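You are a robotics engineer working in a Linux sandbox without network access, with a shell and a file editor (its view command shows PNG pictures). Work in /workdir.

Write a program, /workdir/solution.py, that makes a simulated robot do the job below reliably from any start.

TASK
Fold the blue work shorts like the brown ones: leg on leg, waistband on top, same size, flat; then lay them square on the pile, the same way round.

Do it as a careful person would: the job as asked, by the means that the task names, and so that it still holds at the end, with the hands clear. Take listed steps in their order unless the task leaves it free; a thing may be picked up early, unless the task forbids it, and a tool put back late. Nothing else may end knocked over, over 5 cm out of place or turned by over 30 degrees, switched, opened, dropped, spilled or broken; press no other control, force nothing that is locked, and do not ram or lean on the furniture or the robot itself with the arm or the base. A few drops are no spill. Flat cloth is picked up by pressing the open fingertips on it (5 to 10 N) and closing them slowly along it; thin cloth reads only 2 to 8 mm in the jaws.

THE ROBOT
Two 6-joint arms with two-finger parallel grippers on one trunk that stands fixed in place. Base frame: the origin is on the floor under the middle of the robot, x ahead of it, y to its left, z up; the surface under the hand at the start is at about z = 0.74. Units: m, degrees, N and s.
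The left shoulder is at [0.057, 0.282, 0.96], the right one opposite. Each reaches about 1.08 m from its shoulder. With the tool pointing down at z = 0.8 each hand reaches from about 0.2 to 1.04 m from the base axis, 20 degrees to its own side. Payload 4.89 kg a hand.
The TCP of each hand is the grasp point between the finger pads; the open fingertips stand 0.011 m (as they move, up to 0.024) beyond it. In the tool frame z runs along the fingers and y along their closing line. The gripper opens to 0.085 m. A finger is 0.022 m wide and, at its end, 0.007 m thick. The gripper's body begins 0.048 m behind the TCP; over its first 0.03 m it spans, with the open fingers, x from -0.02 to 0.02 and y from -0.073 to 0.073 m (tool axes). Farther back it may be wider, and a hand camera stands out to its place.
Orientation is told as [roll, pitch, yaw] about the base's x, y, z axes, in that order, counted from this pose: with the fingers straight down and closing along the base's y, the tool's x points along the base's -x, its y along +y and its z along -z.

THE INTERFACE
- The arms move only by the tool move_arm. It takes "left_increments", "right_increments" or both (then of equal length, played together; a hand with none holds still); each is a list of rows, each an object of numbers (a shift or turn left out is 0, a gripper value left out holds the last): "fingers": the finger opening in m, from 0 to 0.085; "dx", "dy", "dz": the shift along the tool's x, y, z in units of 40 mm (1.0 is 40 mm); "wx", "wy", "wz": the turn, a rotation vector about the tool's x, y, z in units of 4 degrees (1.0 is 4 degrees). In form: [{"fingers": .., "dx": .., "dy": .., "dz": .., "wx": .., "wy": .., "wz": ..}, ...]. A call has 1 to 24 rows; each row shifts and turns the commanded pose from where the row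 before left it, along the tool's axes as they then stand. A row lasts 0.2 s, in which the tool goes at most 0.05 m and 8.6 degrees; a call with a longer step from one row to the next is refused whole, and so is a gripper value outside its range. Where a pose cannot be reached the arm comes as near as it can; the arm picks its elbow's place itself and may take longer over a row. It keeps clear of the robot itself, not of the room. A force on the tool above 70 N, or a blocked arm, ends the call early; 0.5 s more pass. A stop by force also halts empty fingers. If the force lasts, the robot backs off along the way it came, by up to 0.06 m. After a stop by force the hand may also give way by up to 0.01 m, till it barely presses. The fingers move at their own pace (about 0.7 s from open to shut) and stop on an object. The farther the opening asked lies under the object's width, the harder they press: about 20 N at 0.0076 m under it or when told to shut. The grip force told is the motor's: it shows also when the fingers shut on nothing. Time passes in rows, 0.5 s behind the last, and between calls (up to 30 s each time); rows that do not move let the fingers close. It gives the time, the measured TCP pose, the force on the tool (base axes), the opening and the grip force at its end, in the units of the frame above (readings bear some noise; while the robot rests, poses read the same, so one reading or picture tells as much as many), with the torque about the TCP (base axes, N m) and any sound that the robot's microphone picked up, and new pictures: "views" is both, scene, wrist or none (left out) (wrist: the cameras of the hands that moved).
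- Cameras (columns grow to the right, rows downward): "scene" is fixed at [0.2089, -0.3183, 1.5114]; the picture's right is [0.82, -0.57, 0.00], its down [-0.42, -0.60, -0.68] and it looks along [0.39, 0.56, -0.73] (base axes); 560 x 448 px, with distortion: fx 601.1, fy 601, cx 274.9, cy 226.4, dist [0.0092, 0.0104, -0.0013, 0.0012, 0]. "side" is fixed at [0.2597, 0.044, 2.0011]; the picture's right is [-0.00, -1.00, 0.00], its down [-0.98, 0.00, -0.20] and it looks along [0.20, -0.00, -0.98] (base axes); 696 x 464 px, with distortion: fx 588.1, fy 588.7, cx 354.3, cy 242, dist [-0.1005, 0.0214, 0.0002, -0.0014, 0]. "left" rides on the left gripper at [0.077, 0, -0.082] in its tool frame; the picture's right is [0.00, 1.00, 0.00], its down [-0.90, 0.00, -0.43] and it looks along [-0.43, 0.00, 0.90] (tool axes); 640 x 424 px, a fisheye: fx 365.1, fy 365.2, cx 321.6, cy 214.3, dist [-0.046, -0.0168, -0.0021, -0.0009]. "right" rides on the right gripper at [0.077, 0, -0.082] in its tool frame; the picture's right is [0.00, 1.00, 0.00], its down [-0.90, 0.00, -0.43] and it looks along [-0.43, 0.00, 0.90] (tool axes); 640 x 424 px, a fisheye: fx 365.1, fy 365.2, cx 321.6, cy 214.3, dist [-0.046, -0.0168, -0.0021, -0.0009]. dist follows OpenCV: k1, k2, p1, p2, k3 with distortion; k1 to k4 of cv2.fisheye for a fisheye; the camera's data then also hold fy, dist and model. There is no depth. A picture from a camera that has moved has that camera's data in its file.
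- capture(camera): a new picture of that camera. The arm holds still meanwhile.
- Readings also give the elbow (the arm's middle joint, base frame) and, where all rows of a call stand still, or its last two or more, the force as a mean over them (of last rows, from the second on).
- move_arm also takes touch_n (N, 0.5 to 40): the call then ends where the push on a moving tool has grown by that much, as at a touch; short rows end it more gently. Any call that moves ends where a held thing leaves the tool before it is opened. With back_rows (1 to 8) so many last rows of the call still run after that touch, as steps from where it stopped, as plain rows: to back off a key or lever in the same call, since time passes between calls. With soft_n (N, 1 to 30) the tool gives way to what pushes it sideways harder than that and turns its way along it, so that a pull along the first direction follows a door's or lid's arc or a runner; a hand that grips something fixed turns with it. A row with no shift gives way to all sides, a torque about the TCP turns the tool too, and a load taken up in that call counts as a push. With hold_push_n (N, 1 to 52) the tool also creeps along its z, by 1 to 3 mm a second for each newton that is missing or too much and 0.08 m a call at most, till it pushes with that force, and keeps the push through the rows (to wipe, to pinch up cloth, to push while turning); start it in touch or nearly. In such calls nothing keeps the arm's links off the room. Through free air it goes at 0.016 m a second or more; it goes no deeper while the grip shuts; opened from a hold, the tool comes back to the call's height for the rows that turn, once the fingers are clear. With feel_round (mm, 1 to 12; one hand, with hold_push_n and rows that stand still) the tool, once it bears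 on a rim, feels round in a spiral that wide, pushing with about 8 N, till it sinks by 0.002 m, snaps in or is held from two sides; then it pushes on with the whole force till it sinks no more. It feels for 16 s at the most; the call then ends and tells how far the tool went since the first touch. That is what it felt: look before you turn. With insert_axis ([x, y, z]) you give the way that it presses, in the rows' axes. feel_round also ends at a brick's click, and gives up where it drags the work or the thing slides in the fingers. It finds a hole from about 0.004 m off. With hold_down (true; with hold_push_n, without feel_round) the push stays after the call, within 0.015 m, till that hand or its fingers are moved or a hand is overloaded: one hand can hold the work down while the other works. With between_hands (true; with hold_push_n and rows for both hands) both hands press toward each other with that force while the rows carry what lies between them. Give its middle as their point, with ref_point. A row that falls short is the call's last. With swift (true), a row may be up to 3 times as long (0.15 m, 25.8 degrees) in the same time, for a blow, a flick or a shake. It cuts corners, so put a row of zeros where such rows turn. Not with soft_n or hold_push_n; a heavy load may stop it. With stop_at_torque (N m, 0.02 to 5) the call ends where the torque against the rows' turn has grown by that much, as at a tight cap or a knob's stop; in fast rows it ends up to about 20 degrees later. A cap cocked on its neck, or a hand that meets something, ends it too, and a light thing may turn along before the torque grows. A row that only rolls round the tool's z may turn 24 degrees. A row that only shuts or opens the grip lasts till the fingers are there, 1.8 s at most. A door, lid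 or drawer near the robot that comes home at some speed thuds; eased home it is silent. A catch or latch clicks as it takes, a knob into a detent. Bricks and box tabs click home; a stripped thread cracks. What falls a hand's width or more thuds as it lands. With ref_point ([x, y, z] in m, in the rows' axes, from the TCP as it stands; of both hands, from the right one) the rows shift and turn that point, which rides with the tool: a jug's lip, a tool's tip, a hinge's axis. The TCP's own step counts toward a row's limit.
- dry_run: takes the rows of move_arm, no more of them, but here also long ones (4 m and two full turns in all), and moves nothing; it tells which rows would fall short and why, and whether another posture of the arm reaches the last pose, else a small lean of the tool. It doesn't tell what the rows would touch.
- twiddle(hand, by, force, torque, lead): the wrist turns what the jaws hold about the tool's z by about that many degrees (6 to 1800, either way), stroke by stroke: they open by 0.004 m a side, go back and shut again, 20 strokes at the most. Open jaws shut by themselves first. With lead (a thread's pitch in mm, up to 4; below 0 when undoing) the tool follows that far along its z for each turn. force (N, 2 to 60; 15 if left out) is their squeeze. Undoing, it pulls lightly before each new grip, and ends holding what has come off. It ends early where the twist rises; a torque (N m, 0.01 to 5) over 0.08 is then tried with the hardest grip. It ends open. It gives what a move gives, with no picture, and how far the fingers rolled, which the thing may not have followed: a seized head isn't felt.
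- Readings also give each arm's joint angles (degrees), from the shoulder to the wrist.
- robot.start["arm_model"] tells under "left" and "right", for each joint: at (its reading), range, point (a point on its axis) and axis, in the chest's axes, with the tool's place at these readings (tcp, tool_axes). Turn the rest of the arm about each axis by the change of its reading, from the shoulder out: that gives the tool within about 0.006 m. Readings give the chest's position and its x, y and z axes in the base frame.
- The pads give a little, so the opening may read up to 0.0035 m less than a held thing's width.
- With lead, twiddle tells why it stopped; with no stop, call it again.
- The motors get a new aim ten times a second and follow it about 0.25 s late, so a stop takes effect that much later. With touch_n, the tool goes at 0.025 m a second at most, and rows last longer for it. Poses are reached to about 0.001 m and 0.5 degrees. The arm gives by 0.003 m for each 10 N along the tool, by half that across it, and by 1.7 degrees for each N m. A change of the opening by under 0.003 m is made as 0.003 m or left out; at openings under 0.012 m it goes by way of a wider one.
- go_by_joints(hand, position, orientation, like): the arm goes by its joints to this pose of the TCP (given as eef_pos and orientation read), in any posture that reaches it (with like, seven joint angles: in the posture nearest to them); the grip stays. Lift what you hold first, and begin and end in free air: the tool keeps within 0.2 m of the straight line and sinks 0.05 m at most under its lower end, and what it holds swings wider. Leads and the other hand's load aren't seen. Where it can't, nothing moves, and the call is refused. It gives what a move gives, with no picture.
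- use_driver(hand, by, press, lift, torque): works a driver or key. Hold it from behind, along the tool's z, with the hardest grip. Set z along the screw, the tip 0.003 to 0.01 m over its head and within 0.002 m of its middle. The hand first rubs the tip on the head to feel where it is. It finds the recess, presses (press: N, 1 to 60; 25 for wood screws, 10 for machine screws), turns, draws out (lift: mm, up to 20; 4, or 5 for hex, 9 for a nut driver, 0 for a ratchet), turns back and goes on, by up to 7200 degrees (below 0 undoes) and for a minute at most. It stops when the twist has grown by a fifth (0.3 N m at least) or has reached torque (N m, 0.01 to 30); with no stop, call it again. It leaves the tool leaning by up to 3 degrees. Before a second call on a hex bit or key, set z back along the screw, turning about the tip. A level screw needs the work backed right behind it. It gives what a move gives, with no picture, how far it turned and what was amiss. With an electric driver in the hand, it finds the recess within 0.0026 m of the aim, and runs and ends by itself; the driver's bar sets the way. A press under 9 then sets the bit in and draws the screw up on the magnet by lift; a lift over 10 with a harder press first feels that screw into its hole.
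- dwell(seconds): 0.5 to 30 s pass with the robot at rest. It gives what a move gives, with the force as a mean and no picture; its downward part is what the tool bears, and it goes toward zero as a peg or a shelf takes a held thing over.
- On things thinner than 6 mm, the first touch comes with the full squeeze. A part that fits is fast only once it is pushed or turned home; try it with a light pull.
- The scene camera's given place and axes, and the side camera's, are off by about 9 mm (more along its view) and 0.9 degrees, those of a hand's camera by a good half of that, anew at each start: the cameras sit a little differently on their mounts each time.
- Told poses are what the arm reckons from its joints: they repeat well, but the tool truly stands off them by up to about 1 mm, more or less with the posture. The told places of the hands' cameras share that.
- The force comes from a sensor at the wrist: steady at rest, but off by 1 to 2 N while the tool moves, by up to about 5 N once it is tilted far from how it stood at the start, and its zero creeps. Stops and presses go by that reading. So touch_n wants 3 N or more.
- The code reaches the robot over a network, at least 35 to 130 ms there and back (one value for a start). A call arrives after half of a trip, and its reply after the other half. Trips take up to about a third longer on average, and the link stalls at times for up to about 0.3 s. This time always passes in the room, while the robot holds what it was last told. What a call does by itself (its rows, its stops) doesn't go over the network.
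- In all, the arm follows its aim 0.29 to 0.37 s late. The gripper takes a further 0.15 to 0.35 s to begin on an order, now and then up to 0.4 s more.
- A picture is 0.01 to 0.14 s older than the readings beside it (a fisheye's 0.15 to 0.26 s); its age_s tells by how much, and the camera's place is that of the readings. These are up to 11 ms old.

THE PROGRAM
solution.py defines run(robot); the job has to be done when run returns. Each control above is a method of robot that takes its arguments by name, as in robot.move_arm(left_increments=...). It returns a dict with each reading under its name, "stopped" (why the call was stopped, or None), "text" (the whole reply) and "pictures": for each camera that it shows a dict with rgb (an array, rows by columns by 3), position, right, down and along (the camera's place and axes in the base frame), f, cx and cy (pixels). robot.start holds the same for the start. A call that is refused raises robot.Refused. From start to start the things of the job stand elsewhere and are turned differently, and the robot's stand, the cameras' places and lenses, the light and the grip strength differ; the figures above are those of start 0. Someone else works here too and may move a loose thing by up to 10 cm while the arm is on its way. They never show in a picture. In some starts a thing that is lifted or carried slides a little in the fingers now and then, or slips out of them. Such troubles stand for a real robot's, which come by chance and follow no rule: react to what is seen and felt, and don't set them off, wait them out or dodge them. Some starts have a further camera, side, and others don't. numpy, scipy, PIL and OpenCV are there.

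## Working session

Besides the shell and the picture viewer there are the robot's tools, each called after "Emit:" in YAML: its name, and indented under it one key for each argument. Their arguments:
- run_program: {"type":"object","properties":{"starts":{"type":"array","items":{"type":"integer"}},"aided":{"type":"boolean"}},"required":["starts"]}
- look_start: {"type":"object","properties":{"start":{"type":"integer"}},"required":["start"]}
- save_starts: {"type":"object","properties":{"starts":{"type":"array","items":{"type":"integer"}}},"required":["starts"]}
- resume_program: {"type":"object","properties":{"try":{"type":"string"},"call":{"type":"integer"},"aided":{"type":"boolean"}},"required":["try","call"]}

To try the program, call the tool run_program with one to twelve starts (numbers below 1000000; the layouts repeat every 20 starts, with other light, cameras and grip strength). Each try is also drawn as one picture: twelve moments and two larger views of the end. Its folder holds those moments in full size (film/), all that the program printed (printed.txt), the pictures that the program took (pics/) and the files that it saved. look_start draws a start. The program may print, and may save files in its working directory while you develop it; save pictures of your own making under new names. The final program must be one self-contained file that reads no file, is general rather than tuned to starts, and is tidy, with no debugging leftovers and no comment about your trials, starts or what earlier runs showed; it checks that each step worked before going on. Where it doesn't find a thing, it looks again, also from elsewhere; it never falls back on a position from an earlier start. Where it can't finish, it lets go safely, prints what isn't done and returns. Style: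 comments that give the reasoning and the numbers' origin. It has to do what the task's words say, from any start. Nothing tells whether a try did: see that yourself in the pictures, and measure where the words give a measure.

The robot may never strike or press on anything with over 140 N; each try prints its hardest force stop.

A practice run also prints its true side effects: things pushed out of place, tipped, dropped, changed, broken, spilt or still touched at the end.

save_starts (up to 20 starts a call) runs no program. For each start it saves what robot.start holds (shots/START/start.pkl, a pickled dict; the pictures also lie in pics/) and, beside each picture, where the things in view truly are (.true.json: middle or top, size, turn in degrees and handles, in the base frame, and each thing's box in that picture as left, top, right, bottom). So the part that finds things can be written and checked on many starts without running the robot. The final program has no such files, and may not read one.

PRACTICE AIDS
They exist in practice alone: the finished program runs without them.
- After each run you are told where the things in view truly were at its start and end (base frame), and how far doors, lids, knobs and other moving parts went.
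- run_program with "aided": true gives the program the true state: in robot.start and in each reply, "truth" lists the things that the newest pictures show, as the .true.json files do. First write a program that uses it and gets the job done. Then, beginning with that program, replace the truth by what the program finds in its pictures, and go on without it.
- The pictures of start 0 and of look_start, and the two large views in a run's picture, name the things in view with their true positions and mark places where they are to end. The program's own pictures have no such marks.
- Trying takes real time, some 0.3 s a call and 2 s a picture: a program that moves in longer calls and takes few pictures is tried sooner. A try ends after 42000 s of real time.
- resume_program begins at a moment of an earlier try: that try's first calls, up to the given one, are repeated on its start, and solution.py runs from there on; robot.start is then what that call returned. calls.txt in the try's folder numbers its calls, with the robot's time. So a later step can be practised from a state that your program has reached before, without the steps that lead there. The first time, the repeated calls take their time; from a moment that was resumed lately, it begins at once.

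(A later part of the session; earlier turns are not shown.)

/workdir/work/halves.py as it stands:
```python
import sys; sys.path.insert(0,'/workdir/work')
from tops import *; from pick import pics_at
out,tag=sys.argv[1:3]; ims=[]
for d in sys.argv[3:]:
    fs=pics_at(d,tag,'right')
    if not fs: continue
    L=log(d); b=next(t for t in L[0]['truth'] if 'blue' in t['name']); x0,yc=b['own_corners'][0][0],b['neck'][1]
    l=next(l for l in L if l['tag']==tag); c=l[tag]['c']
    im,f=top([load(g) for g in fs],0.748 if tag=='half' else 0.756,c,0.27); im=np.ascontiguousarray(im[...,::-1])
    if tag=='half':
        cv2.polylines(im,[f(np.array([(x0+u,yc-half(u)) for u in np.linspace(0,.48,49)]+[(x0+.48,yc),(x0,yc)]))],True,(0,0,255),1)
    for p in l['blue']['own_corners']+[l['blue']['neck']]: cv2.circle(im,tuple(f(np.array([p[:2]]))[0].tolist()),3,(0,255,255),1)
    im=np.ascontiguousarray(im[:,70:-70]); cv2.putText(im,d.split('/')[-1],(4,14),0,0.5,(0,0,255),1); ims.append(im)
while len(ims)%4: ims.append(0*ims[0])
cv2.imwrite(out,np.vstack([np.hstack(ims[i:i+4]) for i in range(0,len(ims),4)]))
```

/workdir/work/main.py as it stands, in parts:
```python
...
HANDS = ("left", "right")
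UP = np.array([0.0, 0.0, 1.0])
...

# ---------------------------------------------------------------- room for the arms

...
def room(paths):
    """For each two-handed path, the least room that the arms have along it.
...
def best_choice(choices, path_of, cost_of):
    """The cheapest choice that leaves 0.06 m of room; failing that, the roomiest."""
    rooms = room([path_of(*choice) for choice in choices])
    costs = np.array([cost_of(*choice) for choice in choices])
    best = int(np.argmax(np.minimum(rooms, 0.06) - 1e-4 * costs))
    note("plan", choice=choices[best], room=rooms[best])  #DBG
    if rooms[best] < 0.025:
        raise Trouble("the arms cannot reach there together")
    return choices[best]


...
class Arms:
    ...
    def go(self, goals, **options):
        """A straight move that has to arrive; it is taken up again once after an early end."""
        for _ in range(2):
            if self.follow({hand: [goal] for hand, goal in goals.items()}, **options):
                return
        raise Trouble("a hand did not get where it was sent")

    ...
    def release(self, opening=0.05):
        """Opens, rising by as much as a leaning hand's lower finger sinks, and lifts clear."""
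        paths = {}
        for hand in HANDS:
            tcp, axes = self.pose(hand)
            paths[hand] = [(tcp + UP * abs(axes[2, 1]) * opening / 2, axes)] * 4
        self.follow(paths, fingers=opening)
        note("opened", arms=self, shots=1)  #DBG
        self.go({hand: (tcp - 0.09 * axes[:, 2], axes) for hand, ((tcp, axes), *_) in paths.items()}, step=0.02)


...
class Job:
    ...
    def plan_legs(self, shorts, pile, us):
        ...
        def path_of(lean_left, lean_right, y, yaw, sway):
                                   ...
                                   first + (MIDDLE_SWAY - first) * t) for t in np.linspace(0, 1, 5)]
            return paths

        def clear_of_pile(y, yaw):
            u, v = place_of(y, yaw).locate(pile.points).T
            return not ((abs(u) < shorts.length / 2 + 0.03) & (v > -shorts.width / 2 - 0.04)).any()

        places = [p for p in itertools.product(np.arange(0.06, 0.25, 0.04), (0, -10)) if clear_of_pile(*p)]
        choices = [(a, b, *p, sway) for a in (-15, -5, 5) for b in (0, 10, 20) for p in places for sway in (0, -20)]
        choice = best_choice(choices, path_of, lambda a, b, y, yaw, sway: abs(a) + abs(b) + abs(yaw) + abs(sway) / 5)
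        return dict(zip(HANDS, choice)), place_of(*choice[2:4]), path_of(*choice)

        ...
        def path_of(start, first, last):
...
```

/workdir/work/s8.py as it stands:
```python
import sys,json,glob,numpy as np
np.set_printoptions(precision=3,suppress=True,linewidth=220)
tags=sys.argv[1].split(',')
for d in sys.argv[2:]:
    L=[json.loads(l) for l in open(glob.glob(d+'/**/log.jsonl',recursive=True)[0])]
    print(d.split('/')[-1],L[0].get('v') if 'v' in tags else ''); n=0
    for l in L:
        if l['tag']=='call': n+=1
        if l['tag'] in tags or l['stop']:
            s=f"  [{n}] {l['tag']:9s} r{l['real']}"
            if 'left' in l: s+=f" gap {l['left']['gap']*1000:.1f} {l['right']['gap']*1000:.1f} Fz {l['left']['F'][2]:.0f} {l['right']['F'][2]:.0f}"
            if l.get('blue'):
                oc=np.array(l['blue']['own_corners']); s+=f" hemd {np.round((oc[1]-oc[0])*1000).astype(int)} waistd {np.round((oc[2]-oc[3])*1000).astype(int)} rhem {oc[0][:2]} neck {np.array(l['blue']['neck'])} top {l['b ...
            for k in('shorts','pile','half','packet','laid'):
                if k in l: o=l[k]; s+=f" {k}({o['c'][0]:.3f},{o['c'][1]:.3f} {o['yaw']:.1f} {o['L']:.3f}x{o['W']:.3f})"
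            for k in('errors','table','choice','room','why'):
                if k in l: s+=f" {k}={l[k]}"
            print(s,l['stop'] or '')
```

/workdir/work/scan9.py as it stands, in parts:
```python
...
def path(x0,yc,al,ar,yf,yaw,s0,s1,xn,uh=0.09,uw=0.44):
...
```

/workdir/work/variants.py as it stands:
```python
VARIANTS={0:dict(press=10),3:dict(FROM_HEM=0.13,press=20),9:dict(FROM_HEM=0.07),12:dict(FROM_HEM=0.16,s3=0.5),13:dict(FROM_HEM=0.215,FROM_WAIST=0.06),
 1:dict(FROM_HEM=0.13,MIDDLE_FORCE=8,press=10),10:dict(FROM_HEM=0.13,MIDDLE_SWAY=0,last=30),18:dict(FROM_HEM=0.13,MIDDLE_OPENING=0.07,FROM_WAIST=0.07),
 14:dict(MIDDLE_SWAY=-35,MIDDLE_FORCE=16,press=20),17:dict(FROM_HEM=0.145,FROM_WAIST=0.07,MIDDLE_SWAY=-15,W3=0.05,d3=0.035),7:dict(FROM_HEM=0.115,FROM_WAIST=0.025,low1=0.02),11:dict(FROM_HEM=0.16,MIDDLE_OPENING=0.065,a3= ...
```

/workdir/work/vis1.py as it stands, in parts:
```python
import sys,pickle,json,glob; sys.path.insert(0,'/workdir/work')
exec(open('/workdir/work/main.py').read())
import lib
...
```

```bash
cd /workdir && python3 - <<'EOF'
p='work/main.py'; s=open(p).read()
def rep(a,b,n=1):
    global s
    assert s.count(a)>=1,a
    s=s.replace(a,b)
rep('''    rooms = room([path_of(*choice) for choice in choices])
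''','''    paths = [path_of(*choice) for choice in choices]
    rooms = room([{h: path[h] + [withdrawn(*path[h][-1])] for h in HANDS} for path in paths])
''')
rep('''# ---------------------------------------------------------------- room''','''def withdrawn(tcp, axes):
    """Where a hand goes after it has let go."""
    return tcp - 0.08 * axes[:, 2] + 0.01 * UP, axes


# ---------------------------------------------------------------- room''')
rep('''self.go({hand: (tcp - 0.09 * axes[:, 2], axes) for hand, ((tcp, axes), *_) in paths.items()}, step=0.02)''','''self.go({hand: withdrawn(*path[0]) for hand, path in paths.items()}, step=0.02)''')
rep('for b in (0, 10, 20) for p','for b in (0, 10, 20, 30) for p')
open(p,'w').write(s)
EOF
cat work/main.py work/dbg.py work/variants.py > solution.py; timeout 550 python3 work/fake.py 0 1 14 3 9 12 13 10 18 17 7 11 | grep -v ' z 10'; for k in 0 3 9 10 14 18; do grep '"plan"' /tmp/fake/log$k.jsonl | cut -c45- | tr '\n' ' '; echo; done
```

```text
0 calls 86 sim 131 cpu 5 room [(0.064, 68), (0.066, 66), (0.068, 64), (0.073, 69)] pile [ 0.454 -0.467  7.   ] end (array([ 0.458, -0.47 ]), 7.3)
1 calls 86 sim 133 cpu 5 room [(0.065, 64), (0.067, 66), (0.072, 57), (0.072, 58)] pile [ 0.463 -0.52  21.   ] end (array([ 0.463, -0.521]), 21.0)
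14 calls 86 sim 134 cpu 5 room [(0.062, 64), (0.064, 66), (0.065, 20), (0.065, 28)] pile [ 0.454 -0.526 21.   ] end (array([ 0.463, -0.527]), 21.0)
3 calls 86 sim 133 cpu 4 room [(0.06, 20), (0.06, 23), (0.07, 29), (0.071, 64)] pile [ 0.489 -0.42  -6.   ] end (array([ 0.497, -0.424]), -6.0)
9 calls 73 sim 112 cpu 5 room [(0.06, 28), (0.06, 29), (0.073, 20), (0.076, 68)] pile [ 0.475 -0.475  7.   ] end (array([ 0.482, -0.478]), 6.8)
12 calls 73 sim 112 cpu 5 room [(0.064, 64), (0.065, 66), (0.066, 29), (0.071, 68)] pile [ 0.543 -0.44  20.   ] end (array([ 0.551, -0.442]), 19.8)
13 calls 73 sim 112 cpu 4 room [(0.035, 15), (0.04, 8), (0.04, 9), (0.04, 20)] pile [ 0.509 -0.503 -7.   ] end (array([ 0.516, -0.508]), -7.3)
10 calls 73 sim 113 cpu 4 room [(0.06, 64), (0.064, 66), (0.067, 68), (0.072, 20)] pile [ 0.569 -0.447 -6.   ] end (array([ 0.575, -0.452]), -5.7)
18 calls 73 sim 113 cpu 5 room [(0.063, 20), (0.063, 23), (0.065, 64), (0.066, 66)] pile [ 0.425 -0.378 -6.   ] end (array([ 0.429, -0.383]), -5.7)
17 calls 73 sim 112 cpu 5 room [(0.071, 63), (0.072, 20), (0.072, 23), (0.076, 64)] pile [  0.557  -0.496 -26.   ] end (array([ 0.556, -0.498]), -26.0)
7 calls 73 sim 111 cpu 5 room [(0.066, 69), (0.068, 68), (0.069, 66), (0.072, 64)] pile [ 0.432 -0.518 11.   ] end (array([ 0.438, -0.52 ]), 11.0)
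11 calls 73 sim 112 cpu 3 room [(0.063, 68), (0.064, 29), (0.065, 64), (0.065, 66)] pile [ 0.45 -0.38  0.  ] end (array([ 0.46 , -0.384]), -0.0)
": null, "choice": [-5, 0, 0.06, 0, -20], "room": 0.07913070210030684} ": null, "choice": [0.15042268897297434, 20, 15], "room": 0.08575285925208248} ": null, "choice": [0.15200000000000016, 20, -15], "room": 0.06582149892295575} 
": null, "choice": [-5, 10, 0.14, 0, 0], "room": 0.06040527990268094} ": null, "choice": [0.15054105733158818, 20, 15], "room": 0.1173500673522706} ": null, "choice": [0.15300000000000016, 20, 10], "room": 0.07110193628828798} 
": null, "choice": [-5, 0, 0.1, 0, -20], "room": 0.06482229179339402} ": null, "choice": [0.15031908648921483, 20, 15], "room": 0.10149518438551167} ": null, "choice": [0.15200000000000016, 20, -10], "room": 0.07646644148984871} 
": null, "choice": [-5, 0, 0.14, 0, 0], "room": 0.07211070942231254} ": null, "choice": [0.15069053518331652, 20, 25], "room": 0.07140434645678048} ": null, "choice": [0.1539766083944865, 40, 30], "room": 0.060354408938646936} 
": null, "choice": [-5, 10, 0.1, 0, 0], "room": 0.06544438558452531} ": null, "choice": [0.15043654051498137, 20, 15], "room": 0.10129859302339361} ": null, "choice": [0.15200000000000016, 20, -25], "room": 0.06224211434671237} 
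": null, "choice": [5, 10, 0.14, -10, 0], "room": 0.06273141163420301} ": null, "choice": [0.15059952984372454, 20, 15], "room": 0.11489830762965508} ": null, "choice": [0.1523269313556616, 20, -5], "room": 0.06483697619712733} 
```

```bash
cd /workdir && sed -i 's/FROM_HEM=0.215,FROM_WAIST=0.06/FROM_HEM=0.2,FROM_WAIST=0.03/' work/variants.py && cat work/main.py work/dbg.py work/variants.py > solution.py; python3 work/fake.py 13
```

```text
   z 10 0.734 0.768
13 calls 73 sim 112 cpu 5 room [(0.062, 68), (0.075, 15), (0.075, 64), (0.076, 66)] pile [ 0.509 -0.503 -7.   ] end (array([ 0.516, -0.508]), -7.3)
```

Emit:
run_program:
  starts: [0,3,9,12,13,1,10,18,14,17,7,11]
  aided: true

```text
start 0: the program ran to its end; ended at 166 s after 86 calls; force stops 0; side effects: none; picture: runs/009_start0/film.png
truly, at the start (base frame, m): blue work shorts middle [0.488, 0.03, 0.743], its own corners (two of the hem, then the upper outer ends) [[0.25, -0.287, 0.746], [0.25, 0.347, 0.746], [0.73, 0.229, 0.746], [0.729, -0.165, 0.75]], the middle of its top edge [0.73, 0.03, 0.743], 100% lying open; folded brown shorts middle [0.454, -0.467, 0.764], turned -83.0 degrees
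truly, at the end (base frame, m): blue work shorts middle [0.438, -0.455, 0.782], its own corners (two of the hem, then the upper outer ends) [[0.531, -0.585, 0.774], [0.461, -0.46, 0.781], [0.605, -0.506, 0.771], [0.551, -0.519, 0.795]], the middle of its top edge [0.578, -0.325, 0.793], 29% lying open; folded brown shorts middle [0.454, -0.467, 0.764], turned -83.0 degrees; folded brown shorts middle [0.459, -0.46, 0.748], turned -85.0 degrees

start 3: the program ran to its end; ended at 165 s after 89 calls; force stops 0; side effects: none; picture: runs/009_start3/film.png
truly, at the start (base frame, m): blue work shorts middle [0.538, 0.13, 0.743], its own corners (two of the hem, then the upper outer ends) [[0.3, -0.187, 0.746], [0.3, 0.447, 0.746], [0.78, 0.329, 0.746], [0.779, -0.065, 0.75]], the middle of its top edge [0.78, 0.13, 0.743], 100% lying open; folded brown shorts middle [0.489, -0.42, 0.764], turned -96.0 degrees; folded brown shorts middle [0.495, -0.415, 0.748], turned -99.0 degrees
truly, at the end (base frame, m): blue work shorts middle [0.478, -0.4, 0.781], its own corners (two of the hem, then the upper outer ends) [[0.541, -0.549, 0.774], [0.538, -0.593, 0.772], [0.632, -0.481, 0.775], [0.586, -0.493, 0.788]], the middle of its top edge [0.64, -0.31, 0.802], 33% lying open; folded brown shorts middle [0.489, -0.421, 0.764], turned -96.0 degrees; folded brown shorts middle [0.495, -0.415, 0.748], turned -99.0 degrees

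start 9: the program ran to its end; ended at 138 s after 73 calls; force stops 0; side effects: none; picture: runs/009_start9/film.png
truly, at the start (base frame, m): blue work shorts middle [0.588, 0.03, 0.743], its own corners (two of the hem, then the upper outer ends) [[0.35, -0.287, 0.746], [0.35, 0.347, 0.746], [0.83, 0.229, 0.746], [0.829, -0.165, 0.75]], the middle of its top edge [0.83, 0.03, 0.743], 100% lying open; folded brown shorts middle [0.475, -0.475, 0.764], turned -83.0 degrees; folded brown shorts middle [0.48, -0.468, 0.748], turned -86.0 degrees
truly, at the end (base frame, m): blue work shorts middle [0.465, -0.464, 0.782], its own corners (two of the hem, then the upper outer ends) [[0.565, -0.595, 0.778], [0.495, -0.498, 0.781], [0.626, -0.52, 0.769], [0.573, -0.528, 0.795]], the middle of its top edge [0.603, -0.333, 0.79], 30% lying open; folded brown shorts middle [0.475, -0.475, 0.764], turned -83.0 degrees; folded brown shorts middle [0.48, -0.468, 0.748], turned -86.0 degrees

start 12: the program ran to its end; ended at 128 s after 73 calls; force stops 0; side effects: none; picture: runs/009_start12/film.png
truly, at the start (base frame, m): blue work shorts middle [0.538, 0.08, 0.743], its own corners (two of the hem, then the upper outer ends) [[0.3, -0.237, 0.746], [0.3, 0.397, 0.746], [0.78, 0.279, 0.746], [0.779, -0.115, 0.75]], the middle of its top edge [0.78, 0.08, 0.743], 100% lying open; folded brown shorts middle [0.543, -0.44, 0.764], turned -70.0 degrees; folded brown shorts middle [0.546, -0.432, 0.748], turned -72.0 degrees
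truly, at the end (base frame, m): blue work shorts middle [0.529, -0.387, 0.788], its own corners (two of the hem, then the upper outer ends) [[0.629, -0.558, 0.779], [0.632, -0.352, 0.776], [0.679, -0.377, 0.767], [0.672, -0.419, 0.778]], the middle of its top edge [0.62, -0.247, 0.811], 30% lying open; folded brown shorts middle [0.543, -0.44, 0.764], turned -70.0 degrees; folded brown shorts middle [0.546, -0.432, 0.748], turned -72.0 degrees

start 13: the program ran to its end; ended at 138 s after 73 calls; force stops 0; side effects: none; picture: runs/009_start13/film.png
truly, at the start (base frame, m): blue work shorts middle [0.538, 0.03, 0.743], its own corners (two of the hem, then the upper outer ends) [[0.3, -0.287, 0.746], [0.3, 0.347, 0.746], [0.78, 0.229, 0.746], [0.779, -0.165, 0.75]], the middle of its top edge [0.78, 0.03, 0.743], 100% lying open; folded brown shorts middle [0.509, -0.503, 0.764], turned -97.0 degrees; folded brown shorts middle [0.515, -0.498, 0.748], turned -99.0 degrees
truly, at the end (base frame, m): blue work shorts middle [0.492, -0.484, 0.781], its own corners (two of the hem, then the upper outer ends) [[0.53, -0.665, 0.773], [0.512, -0.672, 0.796], [0.654, -0.538, 0.775], [0.63, -0.568, 0.783]], the middle of its top edge [0.657, -0.378, 0.803], 32% lying open; folded brown shorts middle [0.509, -0.503, 0.764], turned -97.0 degrees; folded brown shorts middle [0.515, -0.498, 0.748], turned -99.0 degrees

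start 1: the program ran to its end; ended at 162 s after 90 calls; force stops 0; side effects: none; picture: runs/009_start1/film.png
truly, at the start (base frame, m): blue work shorts middle [0.538, 0.03, 0.743], its own corners (two of the hem, then the upper outer ends) [[0.3, -0.287, 0.746], [0.3, 0.347, 0.746], [0.779, 0.229, 0.746], [0.779, -0.165, 0.75]], the middle of its top edge [0.78, 0.03, 0.743], 100% lying open; folded brown shorts middle [0.463, -0.52, 0.764], turned -69.0 degrees; folded brown shorts middle [0.466, -0.512, 0.748], turned -72.0 degrees
truly, at the end (base frame, m): blue work shorts middle [0.454, -0.451, 0.78], its own corners (two of the hem, then the upper outer ends) [[0.479, -0.554, 0.782], [0.537, -0.245, 0.742], [0.564, -0.275, 0.742], [0.611, -0.549, 0.783]], the middle of its top edge [0.574, -0.453, 0.822], 39% lying open; folded brown shorts middle [0.463, -0.52, 0.764], turned -69.0 degrees; folded brown shorts middle [0.466, -0.512, 0.748], turned -72.0 degrees

start 10: the program ran to its end; ended at 130 s after 73 calls; force stops 0; side effects: none; picture: runs/009_start10/film.png
truly, at the start (base frame, m): blue work shorts middle [0.588, 0.08, 0.743], its own corners (two of the hem, then the upper outer ends) [[0.35, -0.237, 0.746], [0.35, 0.397, 0.746], [0.83, 0.279, 0.746], [0.829, -0.115, 0.75]], the middle of its top edge [0.83, 0.08, 0.743], 100% lying open; folded brown shorts middle [0.569, -0.447, 0.764], turned -96.0 degrees; folded brown shorts middle [0.575, -0.442, 0.748], turned -98.0 degrees
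truly, at the end (base frame, m): blue work shorts middle [0.554, -0.427, 0.782], its own corners (two of the hem, then the upper outer ends) [[0.652, -0.559, 0.779], [0.594, -0.458, 0.781], [0.708, -0.496, 0.776], [0.671, -0.502, 0.791]], the middle of its top edge [0.703, -0.308, 0.788], 29% lying open; folded brown shorts middle [0.569, -0.447, 0.764], turned -96.0 degrees; folded brown shorts middle [0.575, -0.442, 0.748], turned -98.0 degrees

start 18: the program ran to its end; ended at 118 s after 63 calls; force stops 0; side effects: none; picture: runs/009_start18/film.png
truly, at the start (base frame, m): blue work shorts middle [0.488, 0.13, 0.743], its own corners (two of the hem, then the upper outer ends) [[0.25, -0.187, 0.746], [0.25, 0.447, 0.746], [0.73, 0.329, 0.746], [0.729, -0.065, 0.75]], the middle of its top edge [0.73, 0.13, 0.743], 100% lying open; folded brown shorts middle [0.425, -0.378, 0.764], turned -96.0 degrees; folded brown shorts middle [0.431, -0.373, 0.748], turned -98.0 degrees
truly, at the end (base frame, m): blue work shorts middle [0.548, 0.009, 0.752], its own corners (two of the hem, then the upper outer ends) [[0.616, -0.173, 0.741], [0.627, 0.022, 0.741], [0.687, 0.011, 0.749], [0.707, -0.05, 0.748]], the middle of its top edge [0.668, 0.136, 0.773], 34% lying open; folded brown shorts middle [0.425, -0.378, 0.764], turned -96.0 degrees; folded brown shorts middle [0.431, -0.373, 0.748], turned -98.0 degrees
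Not done: could not lay them on the pile (the fingers did not catch the shorts).

start 14: the program ran to its end; ended at 163 s after 87 calls; force stops 0; side effects: none; picture: runs/009_start14/film.png
truly, at the start (base frame, m): blue work shorts middle [0.488, 0.03, 0.743], its own corners (two of the hem, then the upper outer ends) [[0.25, -0.287, 0.746], [0.25, 0.347, 0.746], [0.729, 0.229, 0.746], [0.729, -0.165, 0.75]], the middle of its top edge [0.73, 0.03, 0.743], 100% lying open; folded brown shorts middle [0.454, -0.526, 0.764], turned -69.0 degrees; folded brown shorts middle [0.457, -0.519, 0.748], turned -72.0 degrees
truly, at the end (base frame, m): blue work shorts middle [0.436, -0.536, 0.782], its own corners (two of the hem, then the upper outer ends) [[0.549, -0.601, 0.773], [0.479, -0.544, 0.782], [0.61, -0.553, 0.772], [0.567, -0.574, 0.796]], the middle of its top edge [0.539, -0.383, 0.793], 31% lying open; folded brown shorts middle [0.454, -0.526, 0.764], turned -69.0 degrees; folded brown shorts middle [0.457, -0.519, 0.748], turned -72.0 degrees

start 17: the program ran to its end; ended at 130 s after 73 calls; force stops 0; side effects: none; picture: runs/009_start17/film.png
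truly, at the start (base frame, m): blue work shorts middle [0.538, 0.03, 0.743], its own corners (two of the hem, then the upper outer ends) [[0.3, -0.287, 0.746], [0.3, 0.347, 0.746], [0.78, 0.229, 0.746], [0.779, -0.165, 0.75]], the middle of its top edge [0.78, 0.03, 0.743], 100% lying open; folded brown shorts middle [0.557, -0.496, 0.764], turned -116.0 degrees; folded brown shorts middle [0.565, -0.492, 0.748], turned -118.0 degrees
truly, at the end (base frame, m): blue work shorts middle [0.548, -0.463, 0.783], its own corners (two of the hem, then the upper outer ends) [[0.55, -0.627, 0.784], [0.542, -0.476, 0.78], [0.684, -0.582, 0.777], [0.645, -0.583, 0.791]], the middle of its top edge [0.74, -0.412, 0.795], 30% lying open; folded brown shorts middle [0.557, -0.496, 0.764], turned -116.0 degrees; folded brown shorts middle [0.565, -0.492, 0.748], turned -118.0 degrees

start 7: the program ran to its end; ended at 138 s after 73 calls; force stops 0; side effects: none; picture: runs/009_start7/film.png
truly, at the start (base frame, m): blue work shorts middle [0.488, 0.03, 0.743], its own corners (two of the hem, then the upper outer ends) [[0.25, -0.287, 0.746], [0.25, 0.347, 0.746], [0.73, 0.229, 0.746], [0.729, -0.165, 0.75]], the middle of its top edge [0.73, 0.03, 0.743], 100% lying open
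truly, at the end (base frame, m): blue work shorts middle [0.412, -0.495, 0.781], its own corners (two of the hem, then the upper outer ends) [[0.523, -0.637, 0.778], [0.534, -0.62, 0.783], [0.57, -0.53, 0.774], [0.562, -0.548, 0.784]], the middle of its top edge [0.542, -0.358, 0.802], 30% lying open; folded brown shorts middle [0.432, -0.518, 0.764], turned -79.0 degrees; folded brown shorts middle [0.437, -0.511, 0.748], turned -82.0 degrees

start 11: the program ran to its end; ended at 142 s after 73 calls; force stops 0; side effects: none; picture: runs/009_start11/film.png
truly, at the start (base frame, m): blue work shorts middle [0.488, 0.13, 0.743], its own corners (two of the hem, then the upper outer ends) [[0.25, -0.187, 0.746], [0.25, 0.447, 0.746], [0.73, 0.329, 0.746], [0.729, -0.065, 0.75]], the middle of its top edge [0.73, 0.13, 0.743], 100% lying open
truly, at the end (base frame, m): blue work shorts middle [0.392, -0.358, 0.782], its own corners (two of the hem, then the upper outer ends) [[0.421, -0.508, 0.775], [0.452, -0.52, 0.777], [0.535, -0.43, 0.773], [0.52, -0.451, 0.783]], the middle of its top edge [0.558, -0.263, 0.801], 30% lying open; folded brown shorts middle [0.396, -0.38, 0.764], turned -98.0 degrees; folded brown shorts middle [0.402, -0.375, 0.748], turned -100.0 degrees
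```

```bash
cd /workdir; python3 work/s8.py v,hover,pinched,hung,half,packet,done,pressed,trouble runs/009_* | sed 's/rhem \[[^]]*\]//; s/pile([^)]*)//; s/ r[0-9]* / /' | cut -c1-230; python3 work/halves.py work/t.png half runs/009_*
```

```text
009_start0 {'press': 10}
  [8] hover     gap 85.2 85.2 Fz 0 -0 hemd [  0 634   0] waistd [  1 394  -4]  neck [0.73  0.03  0.743] top 0.757 errors={'left': -0.004749999999999949, 'right': -0.007249999999999951} why=[True, True] 
  [10] pinched   gap 4.1 6.5 Fz 10 12 hemd [  0 562   0] waistd [  1 310  -4]  neck [0.726 0.03  0.783] top 0.783 table=[0.7425968791645345, 0.7435928660535963] 
  [12] hung      gap 2.9 6.5 Fz -1 -1 hemd [142 140 -29] waistd [20 32  8]  neck [ 0.741 -0.261  1.092] top 1.092 
  [18] half      gap 40.8 85.2 Fz 1 -0 hemd [149 163   1] waistd [ 42  26 -12]  neck [0.736 0.065 0.757] top 0.771  half(0.525,-0.093 0.8 0.508x0.306) 
  [30] packet    gap 49.7 85.2 Fz -0 -0 hemd [-44 125   9] waistd [ 45  17 -17]  neck [0.66  0.052 0.758] top 0.787 packet(0.554,-0.105 7.8 0.286x0.289) 
  [44] done      gap 49.9 85.2 Fz 0 -0 hemd [-69 126   7] waistd [ 49  11 -23]  neck [ 0.578 -0.319  0.789] top 0.811  laid(0.462,-0.460 -3.2 0.281x0.293) 
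  [55] pressed   gap 49.9 84.7 Fz -0 -0 hemd [-70 125   7] waistd [ 54  13 -24]  neck [ 0.578 -0.325  0.793] top 0.808  laid(0.458,-0.461 -2.2 0.284x0.285) 
009_start1 {'FROM_HEM': 0.13, 'MIDDLE_FORCE': 8, 'press': 10}
  [8] hover     gap 85.1 85.1 Fz 0 0 hemd [  0 634   0] waistd [  0 394  -4]  neck [0.78  0.03  0.743] top 0.757 errors={'left': 0.007250000000000062, 'right': 0.0045000000000000595} why=[True, True] 
  [10] pinched   gap 1.9 5.1 Fz 8 8 hemd [ -2 558   0] waistd [  0 312  -5]  neck [0.778 0.028 0.781] top 0.781 table=[0.7435557536614695, 0.743797642282717] 
  [12] hung      gap 1.9 5.1 Fz 0 -0 hemd [-63 -71  21] waistd [-27  42 -18]  neck [ 0.734 -0.268  1.097] top 1.097 
  [18] half      gap 40.0 85.1 Fz 0 -0 hemd [-90 -23   5] waistd [-37 -14  -6]  neck [0.731 0.067 0.758] top 0.793  half(0.521,-0.107 8.8 0.508x0.306) 
  [30] packet    gap 50.4 85.1 Fz 0 1 hemd [ 71 -10  -2] waistd [-35  -4  -7]  neck [0.667 0.049 0.751] top 0.789 packet(0.547,-0.096 9.8 0.286x0.288) 
  [46] done      gap 49.9 85.1 Fz 0 -0 hemd [ 56 308 -41] waistd [-49 270 -41]  neck [ 0.574 -0.452  0.822] top 0.826  laid(0.452,-0.460 10.5 0.278x0.419) 
  [59] pressed   gap 49.9 85.1 Fz 1 -0 hemd [ 58 309 -40] waistd [-47 274 -41]  neck [ 0.574 -0.453  0.822] top 0.826  laid(0.451,-0.462 9.5 0.280x0.422) 
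009_start10 {'FROM_HEM': 0.13, 'MIDDLE_SWAY': 0, 'last': 30}
  [8] hover     gap 85.3 85.3 Fz -1 0 hemd [  0 634   0] waistd [  1 394  -4]  neck [0.83  0.08  0.743] top 0.757 errors={'left': -0.0009999999999999454, 'right': -0.0032499999999999474} why=[True, True] 
  [10] pinched   gap 2.0 6.0 Fz 12 13 hemd [  0 563   0] waistd [  1 312  -5]  neck [0.826 0.08  0.783] top 0.783 table=[0.7429557900764514, 0.742198227135098] 
  [12] hung      gap 2.0 5.6 Fz -1 -2 hemd [ 81 148 -12] waistd [17 54  7]  neck [ 0.736 -0.218  1.093] top 1.093 
  [18] half      gap 40.0 85.3 Fz -0 0 hemd [ 85 115   1] waistd [ 30  20 -12]  neck [0.734 0.108 0.758] top 0.772  half(0.515,-0.047 6.8 0.495x0.284) 
  [30] packet    gap 50.0 85.3 Fz -1 0 hemd [-54  98   8] waistd [ 32  11 -12]  neck [0.677 0.083 0.756] top 0.782 packet(0.550,-0.044 1.0 0.277x0.286) 
  [44] done      gap 50.4 85.3 Fz -0 0 hemd [-58 101   2] waistd [ 37   6 -15]  neck [ 0.703 -0.308  0.788] top 0.812  laid(0.569,-0.421 -3.0 0.274x0.285) 
009_start11 {'FROM_HEM': 0.16, 'MIDDLE_OPENING': 0.065, 'a3': 0}
  [8] hover     gap 65.1 65.1 Fz -1 0 hemd [  0 634   0] waistd [  1 394  -4]  neck [0.73  0.13  0.743] top 0.757 errors={'left': 0.0015000000000000568, 'right': 0.000500000000000056} why=[True, True] 
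  [10] pinched   gap 6.3 5.3 Fz 10 11 hemd [ -3 582  -1] waistd [ -1 331  -4]  neck [0.729 0.129 0.774] top 0.774 table=[0.7418323480314568, 0.742020258407779] 
  [12] hung      gap 2.1 5.3 Fz -2 -1 hemd [ 30 105   2] waistd [ 0 36 -2]  neck [ 0.732 -0.182  1.096] top 1.096 
  [18] half      gap 40.3 85.1 Fz 0 0 hemd [ 63 107   0] waistd [ 2 16 -8]  neck [0.734 0.142 0.765] top 0.779  half(0.503,-0.011 1.8 0.472x0.297) 
  [30] packet    gap 50.0 85.1 Fz -0 0 hemd [48 -8  4] waistd [  1  20 -10]  neck [0.685 0.141 0.763] top 0.787 packet(0.548,-0.005 1.8 0.278x0.289) 
  [44] done      gap 49.7 84.7 Fz 0 -0 hemd [ 31 -12   2] waistd [ 15  21 -10]  neck [ 0.558 -0.263  0.801] top 0.812  laid(0.398,-0.375 -9.0 0.277x0.287) 
009_start12 {'FROM_HEM': 0.16, 's3': 0.5}
  [8] hover     gap 85.0 85.0 Fz -0 0 hemd [  0 634   0] waistd [  1 394  -4]  neck [0.78  0.08  0.743] top 0.757 errors={'left': 0.0015000000000000568, 'right': -0.0007499999999999452} why=[True, True] 
  [10] pinched   gap 3.9 5.1 Fz 12 12 hemd [ -2 550   0] waistd [ -1 311  -4]  neck [0.779 0.08  0.782] top 0.782 table=[0.7424337264183825, 0.742766300108167] 
  [12] hung      gap 3.5 5.1 Fz -2 -1 hemd [34  7 -2] waistd [ 3 33 -1]  neck [ 0.734 -0.186  1.098] top 1.098 
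  [18] half      gap 39.8 85.0 Fz 0 -0 hemd [48 35 -1] waistd [  4   6 -13]  neck [0.736 0.143 0.759] top 0.779  half(0.502,-0.002 1.5 0.477x0.296) 
  [30] packet    gap 49.9 85.0 Fz -0 0 hemd [16 39 27] waistd [  9   9 -13]  neck [0.692 0.136 0.761] top 0.796 packet(0.552,-0.003 1.0 0.283x0.291) 
  [44] done      gap 50.3 85.0 Fz 0 0 hemd [  3 206  -3] waistd [  7  42 -11]  neck [ 0.62  -0.247  0.811] top 0.82  laid(0.546,-0.412 20.2 0.290x0.307) 
009_start13 {'FROM_HEM': 0.2, 'FROM_WAIST': 0.03}
  [8] hover     gap 85.1 85.1 Fz 0 -0 hemd [  0 634   0] waistd [  1 394  -4]  neck [0.78  0.03  0.743] top 0.757 errors={'left': -0.0022499999999999465, 'right': -0.0044999999999999485} why=[True, True] 
  [10] pinched   gap 7.6 5.9 Fz 12 12 hemd [ -3 568   0] waistd [  0 313  -4]  neck [0.78  0.029 0.781] top 0.781 table=[0.7428000227146027, 0.7430974595153736] 
  [12] hung      gap 7.3 5.9 Fz -0 -1 hemd [53  6  0] waistd [ 2 37 -3]  neck [ 0.739 -0.268  1.098] top 1.098 
  [18] half      gap 39.9 85.1 Fz 0 -1 hemd [ 92 -14   0] waistd [ 2 20 -7]  neck [0.736 0.065 0.763] top 0.786  half(0.519,-0.100 3.5 0.456x0.311) 
  [30] packet    gap 50.2 85.1 Fz 0 -0 hemd [-11  -4  32] waistd [ 9 27 -7]  neck [0.686 0.053 0.769] top 0.773 packet(0.547,-0.102 1.2 0.287x0.318) 
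  [44] done      gap 50.5 85.1 Fz -0 0 hemd [-18  -7  23] waistd [24 30 -8]  neck [ 0.657 -0.378  0.803] top 0.803  laid(0.500,-0.511 -6.5 0.294x0.321) 
009_start14 {'MIDDLE_SWAY': -35, 'MIDDLE_FORCE': 16, 'press': 20}
  [8] hover     gap 85.1 85.1 Fz -1 0 hemd [  0 634   0] waistd [  0 394  -4]  neck [0.73  0.03  0.743] top 0.757 errors={'left': 0.0035000000000000586, 'right': 0.0032500000000000584} why=[True, True] 
  [10] pinched   gap 2.1 6.3 Fz 17 16 hemd [ -2 563   0] waistd [  0 312  -5]  neck [0.727 0.032 0.785] top 0.785 table=[0.7434162846359779, 0.7429428896936017] 
  [12] hung      gap 2.1 5.9 Fz -2 -1 hemd [137 137 -33] waistd [26 52 12]  neck [ 0.74  -0.225  1.097] top 1.097 
  [18] half      gap 39.9 85.1 Fz -1 0 hemd [141 163   0] waistd [ 38  19 -13]  neck [0.741 0.107 0.755] top 0.769  half(0.517,-0.064 9.8 0.519x0.310) 
  [30] packet    gap 50.4 84.7 Fz -0 -0 hemd [-18  77  15] waistd [ 39   6 -13]  neck [0.69  0.055 0.756] top 0.789 packet(0.551,-0.065 2.0 0.283x0.307) 
  [44] done      gap 50.0 85.1 Fz 0 0 hemd [-65  58  11] waistd [ 34  11 -24]  neck [ 0.548 -0.372  0.783] top 0.813  laid(0.456,-0.527 18.2 0.277x0.311) 
  [50] call      gap 50.0 39.5 Fz -0 -0 hemd [-69  57  10] waistd [ 43  21 -24]  neck [ 0.544 -0.387  0.794] top 0.804 stopped in row 2 (right hand): the held thing left the tool; the commanded pose is now the measured one
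  [56] pressed   gap 50.0 85.1 Fz -0 0 hemd [-70  57   9] waistd [ 43  21 -24]  neck [ 0.539 -0.383  0.793] top 0.804  laid(0.448,-0.529 19.5 0.281x0.309) 
009_start17 {'FROM_HEM': 0.145, 'FROM_WAIST': 0.07, 'MIDDLE_SWAY': -15, 'W3': 0.05, 'd3': 0.035}
  [8] hover     gap 85.3 85.3 Fz -0 -0 hemd [  0 634   0] waistd [  1 394  -4]  neck [0.78  0.03  0.743] top 0.757 errors={'left': 0.005750000000000061, 'right': 0.006500000000000061} why=[True, True] 
  [10] pinched   gap 4.0 4.7 Fz 14 13 hemd [  1 563   0] waistd [  1 306  -5]  neck [0.768 0.029 0.79 ] top 0.79 table=[0.7438005684992862, 0.7433989521203319] 
  [12] hung      gap 2.5 4.7 Fz -2 -2 hemd [ 47 110  -8] waistd [18 46  5]  neck [ 0.73  -0.227  1.101] top 1.101 
  [18] half      gap 40.5 84.8 Fz -0 -0 hemd [ 84 101  -1] waistd [ 23  12 -13]  neck [0.732 0.107 0.757] top 0.775  half(0.508,-0.044 4.8 0.478x0.282) 
  [30] packet    gap 50.5 85.3 Fz -0 -0 hemd [-68 136   0] waistd [ 24  10 -14]  neck [0.684 0.094 0.756] top 0.784 packet(0.552,-0.043 1.8 0.285x0.278) 
  [44] done      gap 50.0 85.3 Fz 0 -1 hemd [ -8 151  -4] waistd [ 39   1 -14]  neck [ 0.74  -0.412  0.795] top 0.812  laid(0.560,-0.473 -24.8 0.295x0.278) 
009_start18 {'FROM_HEM': 0.13, 'MIDDLE_OPENING': 0.07, 'FROM_WAIST': 0.07}
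  [8] hover     gap 70.6 70.6 Fz 0 0 hemd [  0 634   0] waistd [  1 394  -4]  neck [0.73  0.13  0.743] top 0.757 errors={'left': 0.0025000000000000577, 'right': 0.0012500000000000566} why=[True, True] 
  [10] pinched   gap 4.7 7.2 Fz 11 11 hemd [ -2 570   0] waistd [ -2 331  -4]  neck [0.725 0.128 0.78 ] top 0.78 table=[0.7418646338093999, 0.742420258407779] 
  [12] hung      gap 2.2 7.2 Fz -1 -1 hemd [-93  28  19] waistd [-9 47 -9]  neck [ 0.676 -0.219  1.099] top 1.099 
  [18] half      gap 40.0 85.3 Fz 0 0 hemd [-132   70    2] waistd [-35   2  -7]  neck [0.733 0.104 0.765] top 0.781  half(0.486,-0.027 -6.8 0.494x0.319) 
  [30] packet    gap 50.4 85.3 Fz 0 -0 hemd [ 27 209   0] waistd [-19  61   1]  neck [0.667 0.135 0.773] top 0.784 packet(0.547,-0.009 10.2 0.286x0.352) 
  [36] trouble   gap 0.0 5.0 Fz 1 12 hemd [ 10 194   0] waistd [-20  61   1]  neck [0.667 0.136 0.773] top 0.783 why=the fingers did not catch the shorts 
009_start3 {'FROM_HEM': 0.13, 'press': 20}
  [8] hover     gap 85.3 85.3 Fz -0 -0 hemd [  0 634   0] waistd [  1 394  -4]  neck [0.78  0.13  0.743] top 0.757 errors={'left': 0.006000000000000061, 'right': 0.006000000000000061} why=[True, True] 
  [10] pinched   gap 2.3 6.3 Fz 25 11 hemd [  1 563   0] waistd [  2 313  -5]  neck [0.777 0.13  0.785] top 0.785 table=[0.7414640878445968, 0.7423094729360292] 
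  [12] hung      gap 2.3 6.1 Fz -1 -2 hemd [ 76 124 -13] waistd [22 39  8]  neck [ 0.738 -0.223  1.1  ] top 1.1 
  [18] half      gap 40.3 84.8 Fz -0 -1 hemd [131 116  -1] waistd [ 27  13 -13]  neck [0.738 0.103 0.757] top 0.774  half(0.510,-0.067 5.8 0.489x0.291) 
  [30] packet    gap 50.4 85.3 Fz -1 -1 hemd [ 17 -35   1] waistd [ 26   6 -13]  neck [0.691 0.082 0.755] top 0.783 packet(0.552,-0.074 2.2 0.284x0.297) 
  [44] done      gap 50.4 85.3 Fz 0 -2 hemd [ -4 -44  -3] waistd [ 34   2 -15]  neck [ 0.651 -0.295  0.79 ] top 0.81  laid(0.493,-0.429 -9.2 0.281x0.309) 
  [47] call      gap 50.4 39.7 Fz -1 -3 hemd [ -3 -44  -2] waistd [ 44  10 -13]  neck [ 0.646 -0.31   0.801] top 0.806 stopped in row 2 (right hand): the held thing left the tool; the commanded pose is now the measured one
  [51] call      gap 50.4 39.7 Fz -0 -2 hemd [ -3 -44  -2] waistd [ 46  12 -12]  neck [ 0.642 -0.313  0.802] top 0.803 stopped in row 2 (right hand): the held thing left the tool; the commanded pose is now the measured one
  [55] call      gap 50.4 39.7 Fz -0 -3 hemd [ -3 -44  -2] waistd [ 46  12 -13]  neck [ 0.64  -0.31   0.802] top 0.802 stopped in row 2 (right hand): the held thing left the tool; the commanded pose is now the measured one
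  [58] pressed   gap 50.4 85.3 Fz 0 -1 hemd [ -3 -44  -2] waistd [ 46  12 -13]  neck [ 0.64  -0.31   0.802] top 0.802  laid(0.486,-0.427 -10.0 0.287x0.309) 
009_start7 {'FROM_HEM': 0.115, 'FROM_WAIST': 0.025, 'low1': 0.02}
  [8] hover     gap 85.1 85.1 Fz -0 0 hemd [  0 634   0] waistd [  1 394  -4]  neck [0.73  0.03  0.743] top 0.757 errors={'left': 0.002750000000000058, 'right': 0.000500000000000056} why=[True, True] 
  [10] pinched   gap 4.0 5.0 Fz 26 11 hemd [ -2 557   0] waistd [  0 313  -5]  neck [0.728 0.03  0.782] top 0.782 table=[0.7419698379324003, 0.742297642282717] 
  [12] hung      gap 4.0 5.0 Fz -2 -1 hemd [ 9 20 -3] waistd [ 2 33 -4]  neck [ 0.736 -0.265  1.1  ] top 1.1 
  [18] half      gap 39.9 85.1 Fz -0 0 hemd [ 4  8 -9] waistd [  4  11 -11]  neck [0.737 0.064 0.764] top 0.764  half(0.501,-0.088 3.0 0.487x0.296) 
  [30] packet    gap 50.5 85.1 Fz -0 0 hemd [16  7 10] waistd [  5  11 -12]  neck [0.693 0.042 0.766] top 0.777 packet(0.552,-0.086 -0.5 0.275x0.283) 
  [44] done      gap 50.2 85.1 Fz -0 0 hemd [11 17  5] waistd [  8  18 -10]  neck [ 0.542 -0.358  0.802] top 0.808  laid(0.428,-0.504 9.2 0.271x0.284) 
009_start9 {'FROM_HEM': 0.07}
  [8] hover     gap 85.3 85.3 Fz -1 -0 hemd [  0 634   0] waistd [  1 394  -4]  neck [0.83  0.03  0.743] top 0.757 errors={'left': 0.0035000000000000586, 'right': 0.003750000000000059} why=[True, True] 
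  [10] pinched   gap 3.1 5.2 Fz 11 11 hemd [ -1 553   3] waistd [  0 311  -4]  neck [0.826 0.031 0.783] top 0.783 table=[0.7422864767014538, 0.742797642282717] 
  [12] hung      gap 2.1 5.2 Fz -2 -2 hemd [155 154 -51] waistd [18 70  9]  neck [ 0.739 -0.272  1.105] top 1.105 
  [18] half      gap 40.0 85.3 Fz -0 -0 hemd [155 155   5] waistd [ 45  27 -12]  neck [0.739 0.066 0.758] top 0.766  half(0.530,-0.094 0.8 0.503x0.316) 
  [30] packet    gap 49.9 85.3 Fz -0 -0 hemd [-62 107   7] waistd [ 52  18 -16]  neck [0.656 0.056 0.76 ] top 0.788 packet(0.552,-0.101 9.5 0.288x0.287) 
  [44] done      gap 50.4 85.3 Fz 0 -0 hemd [-70  97   3] waistd [ 53   8 -26]  neck [ 0.603 -0.333  0.79 ] top 0.813  laid(0.474,-0.459 6.0 0.284x0.283) 
```

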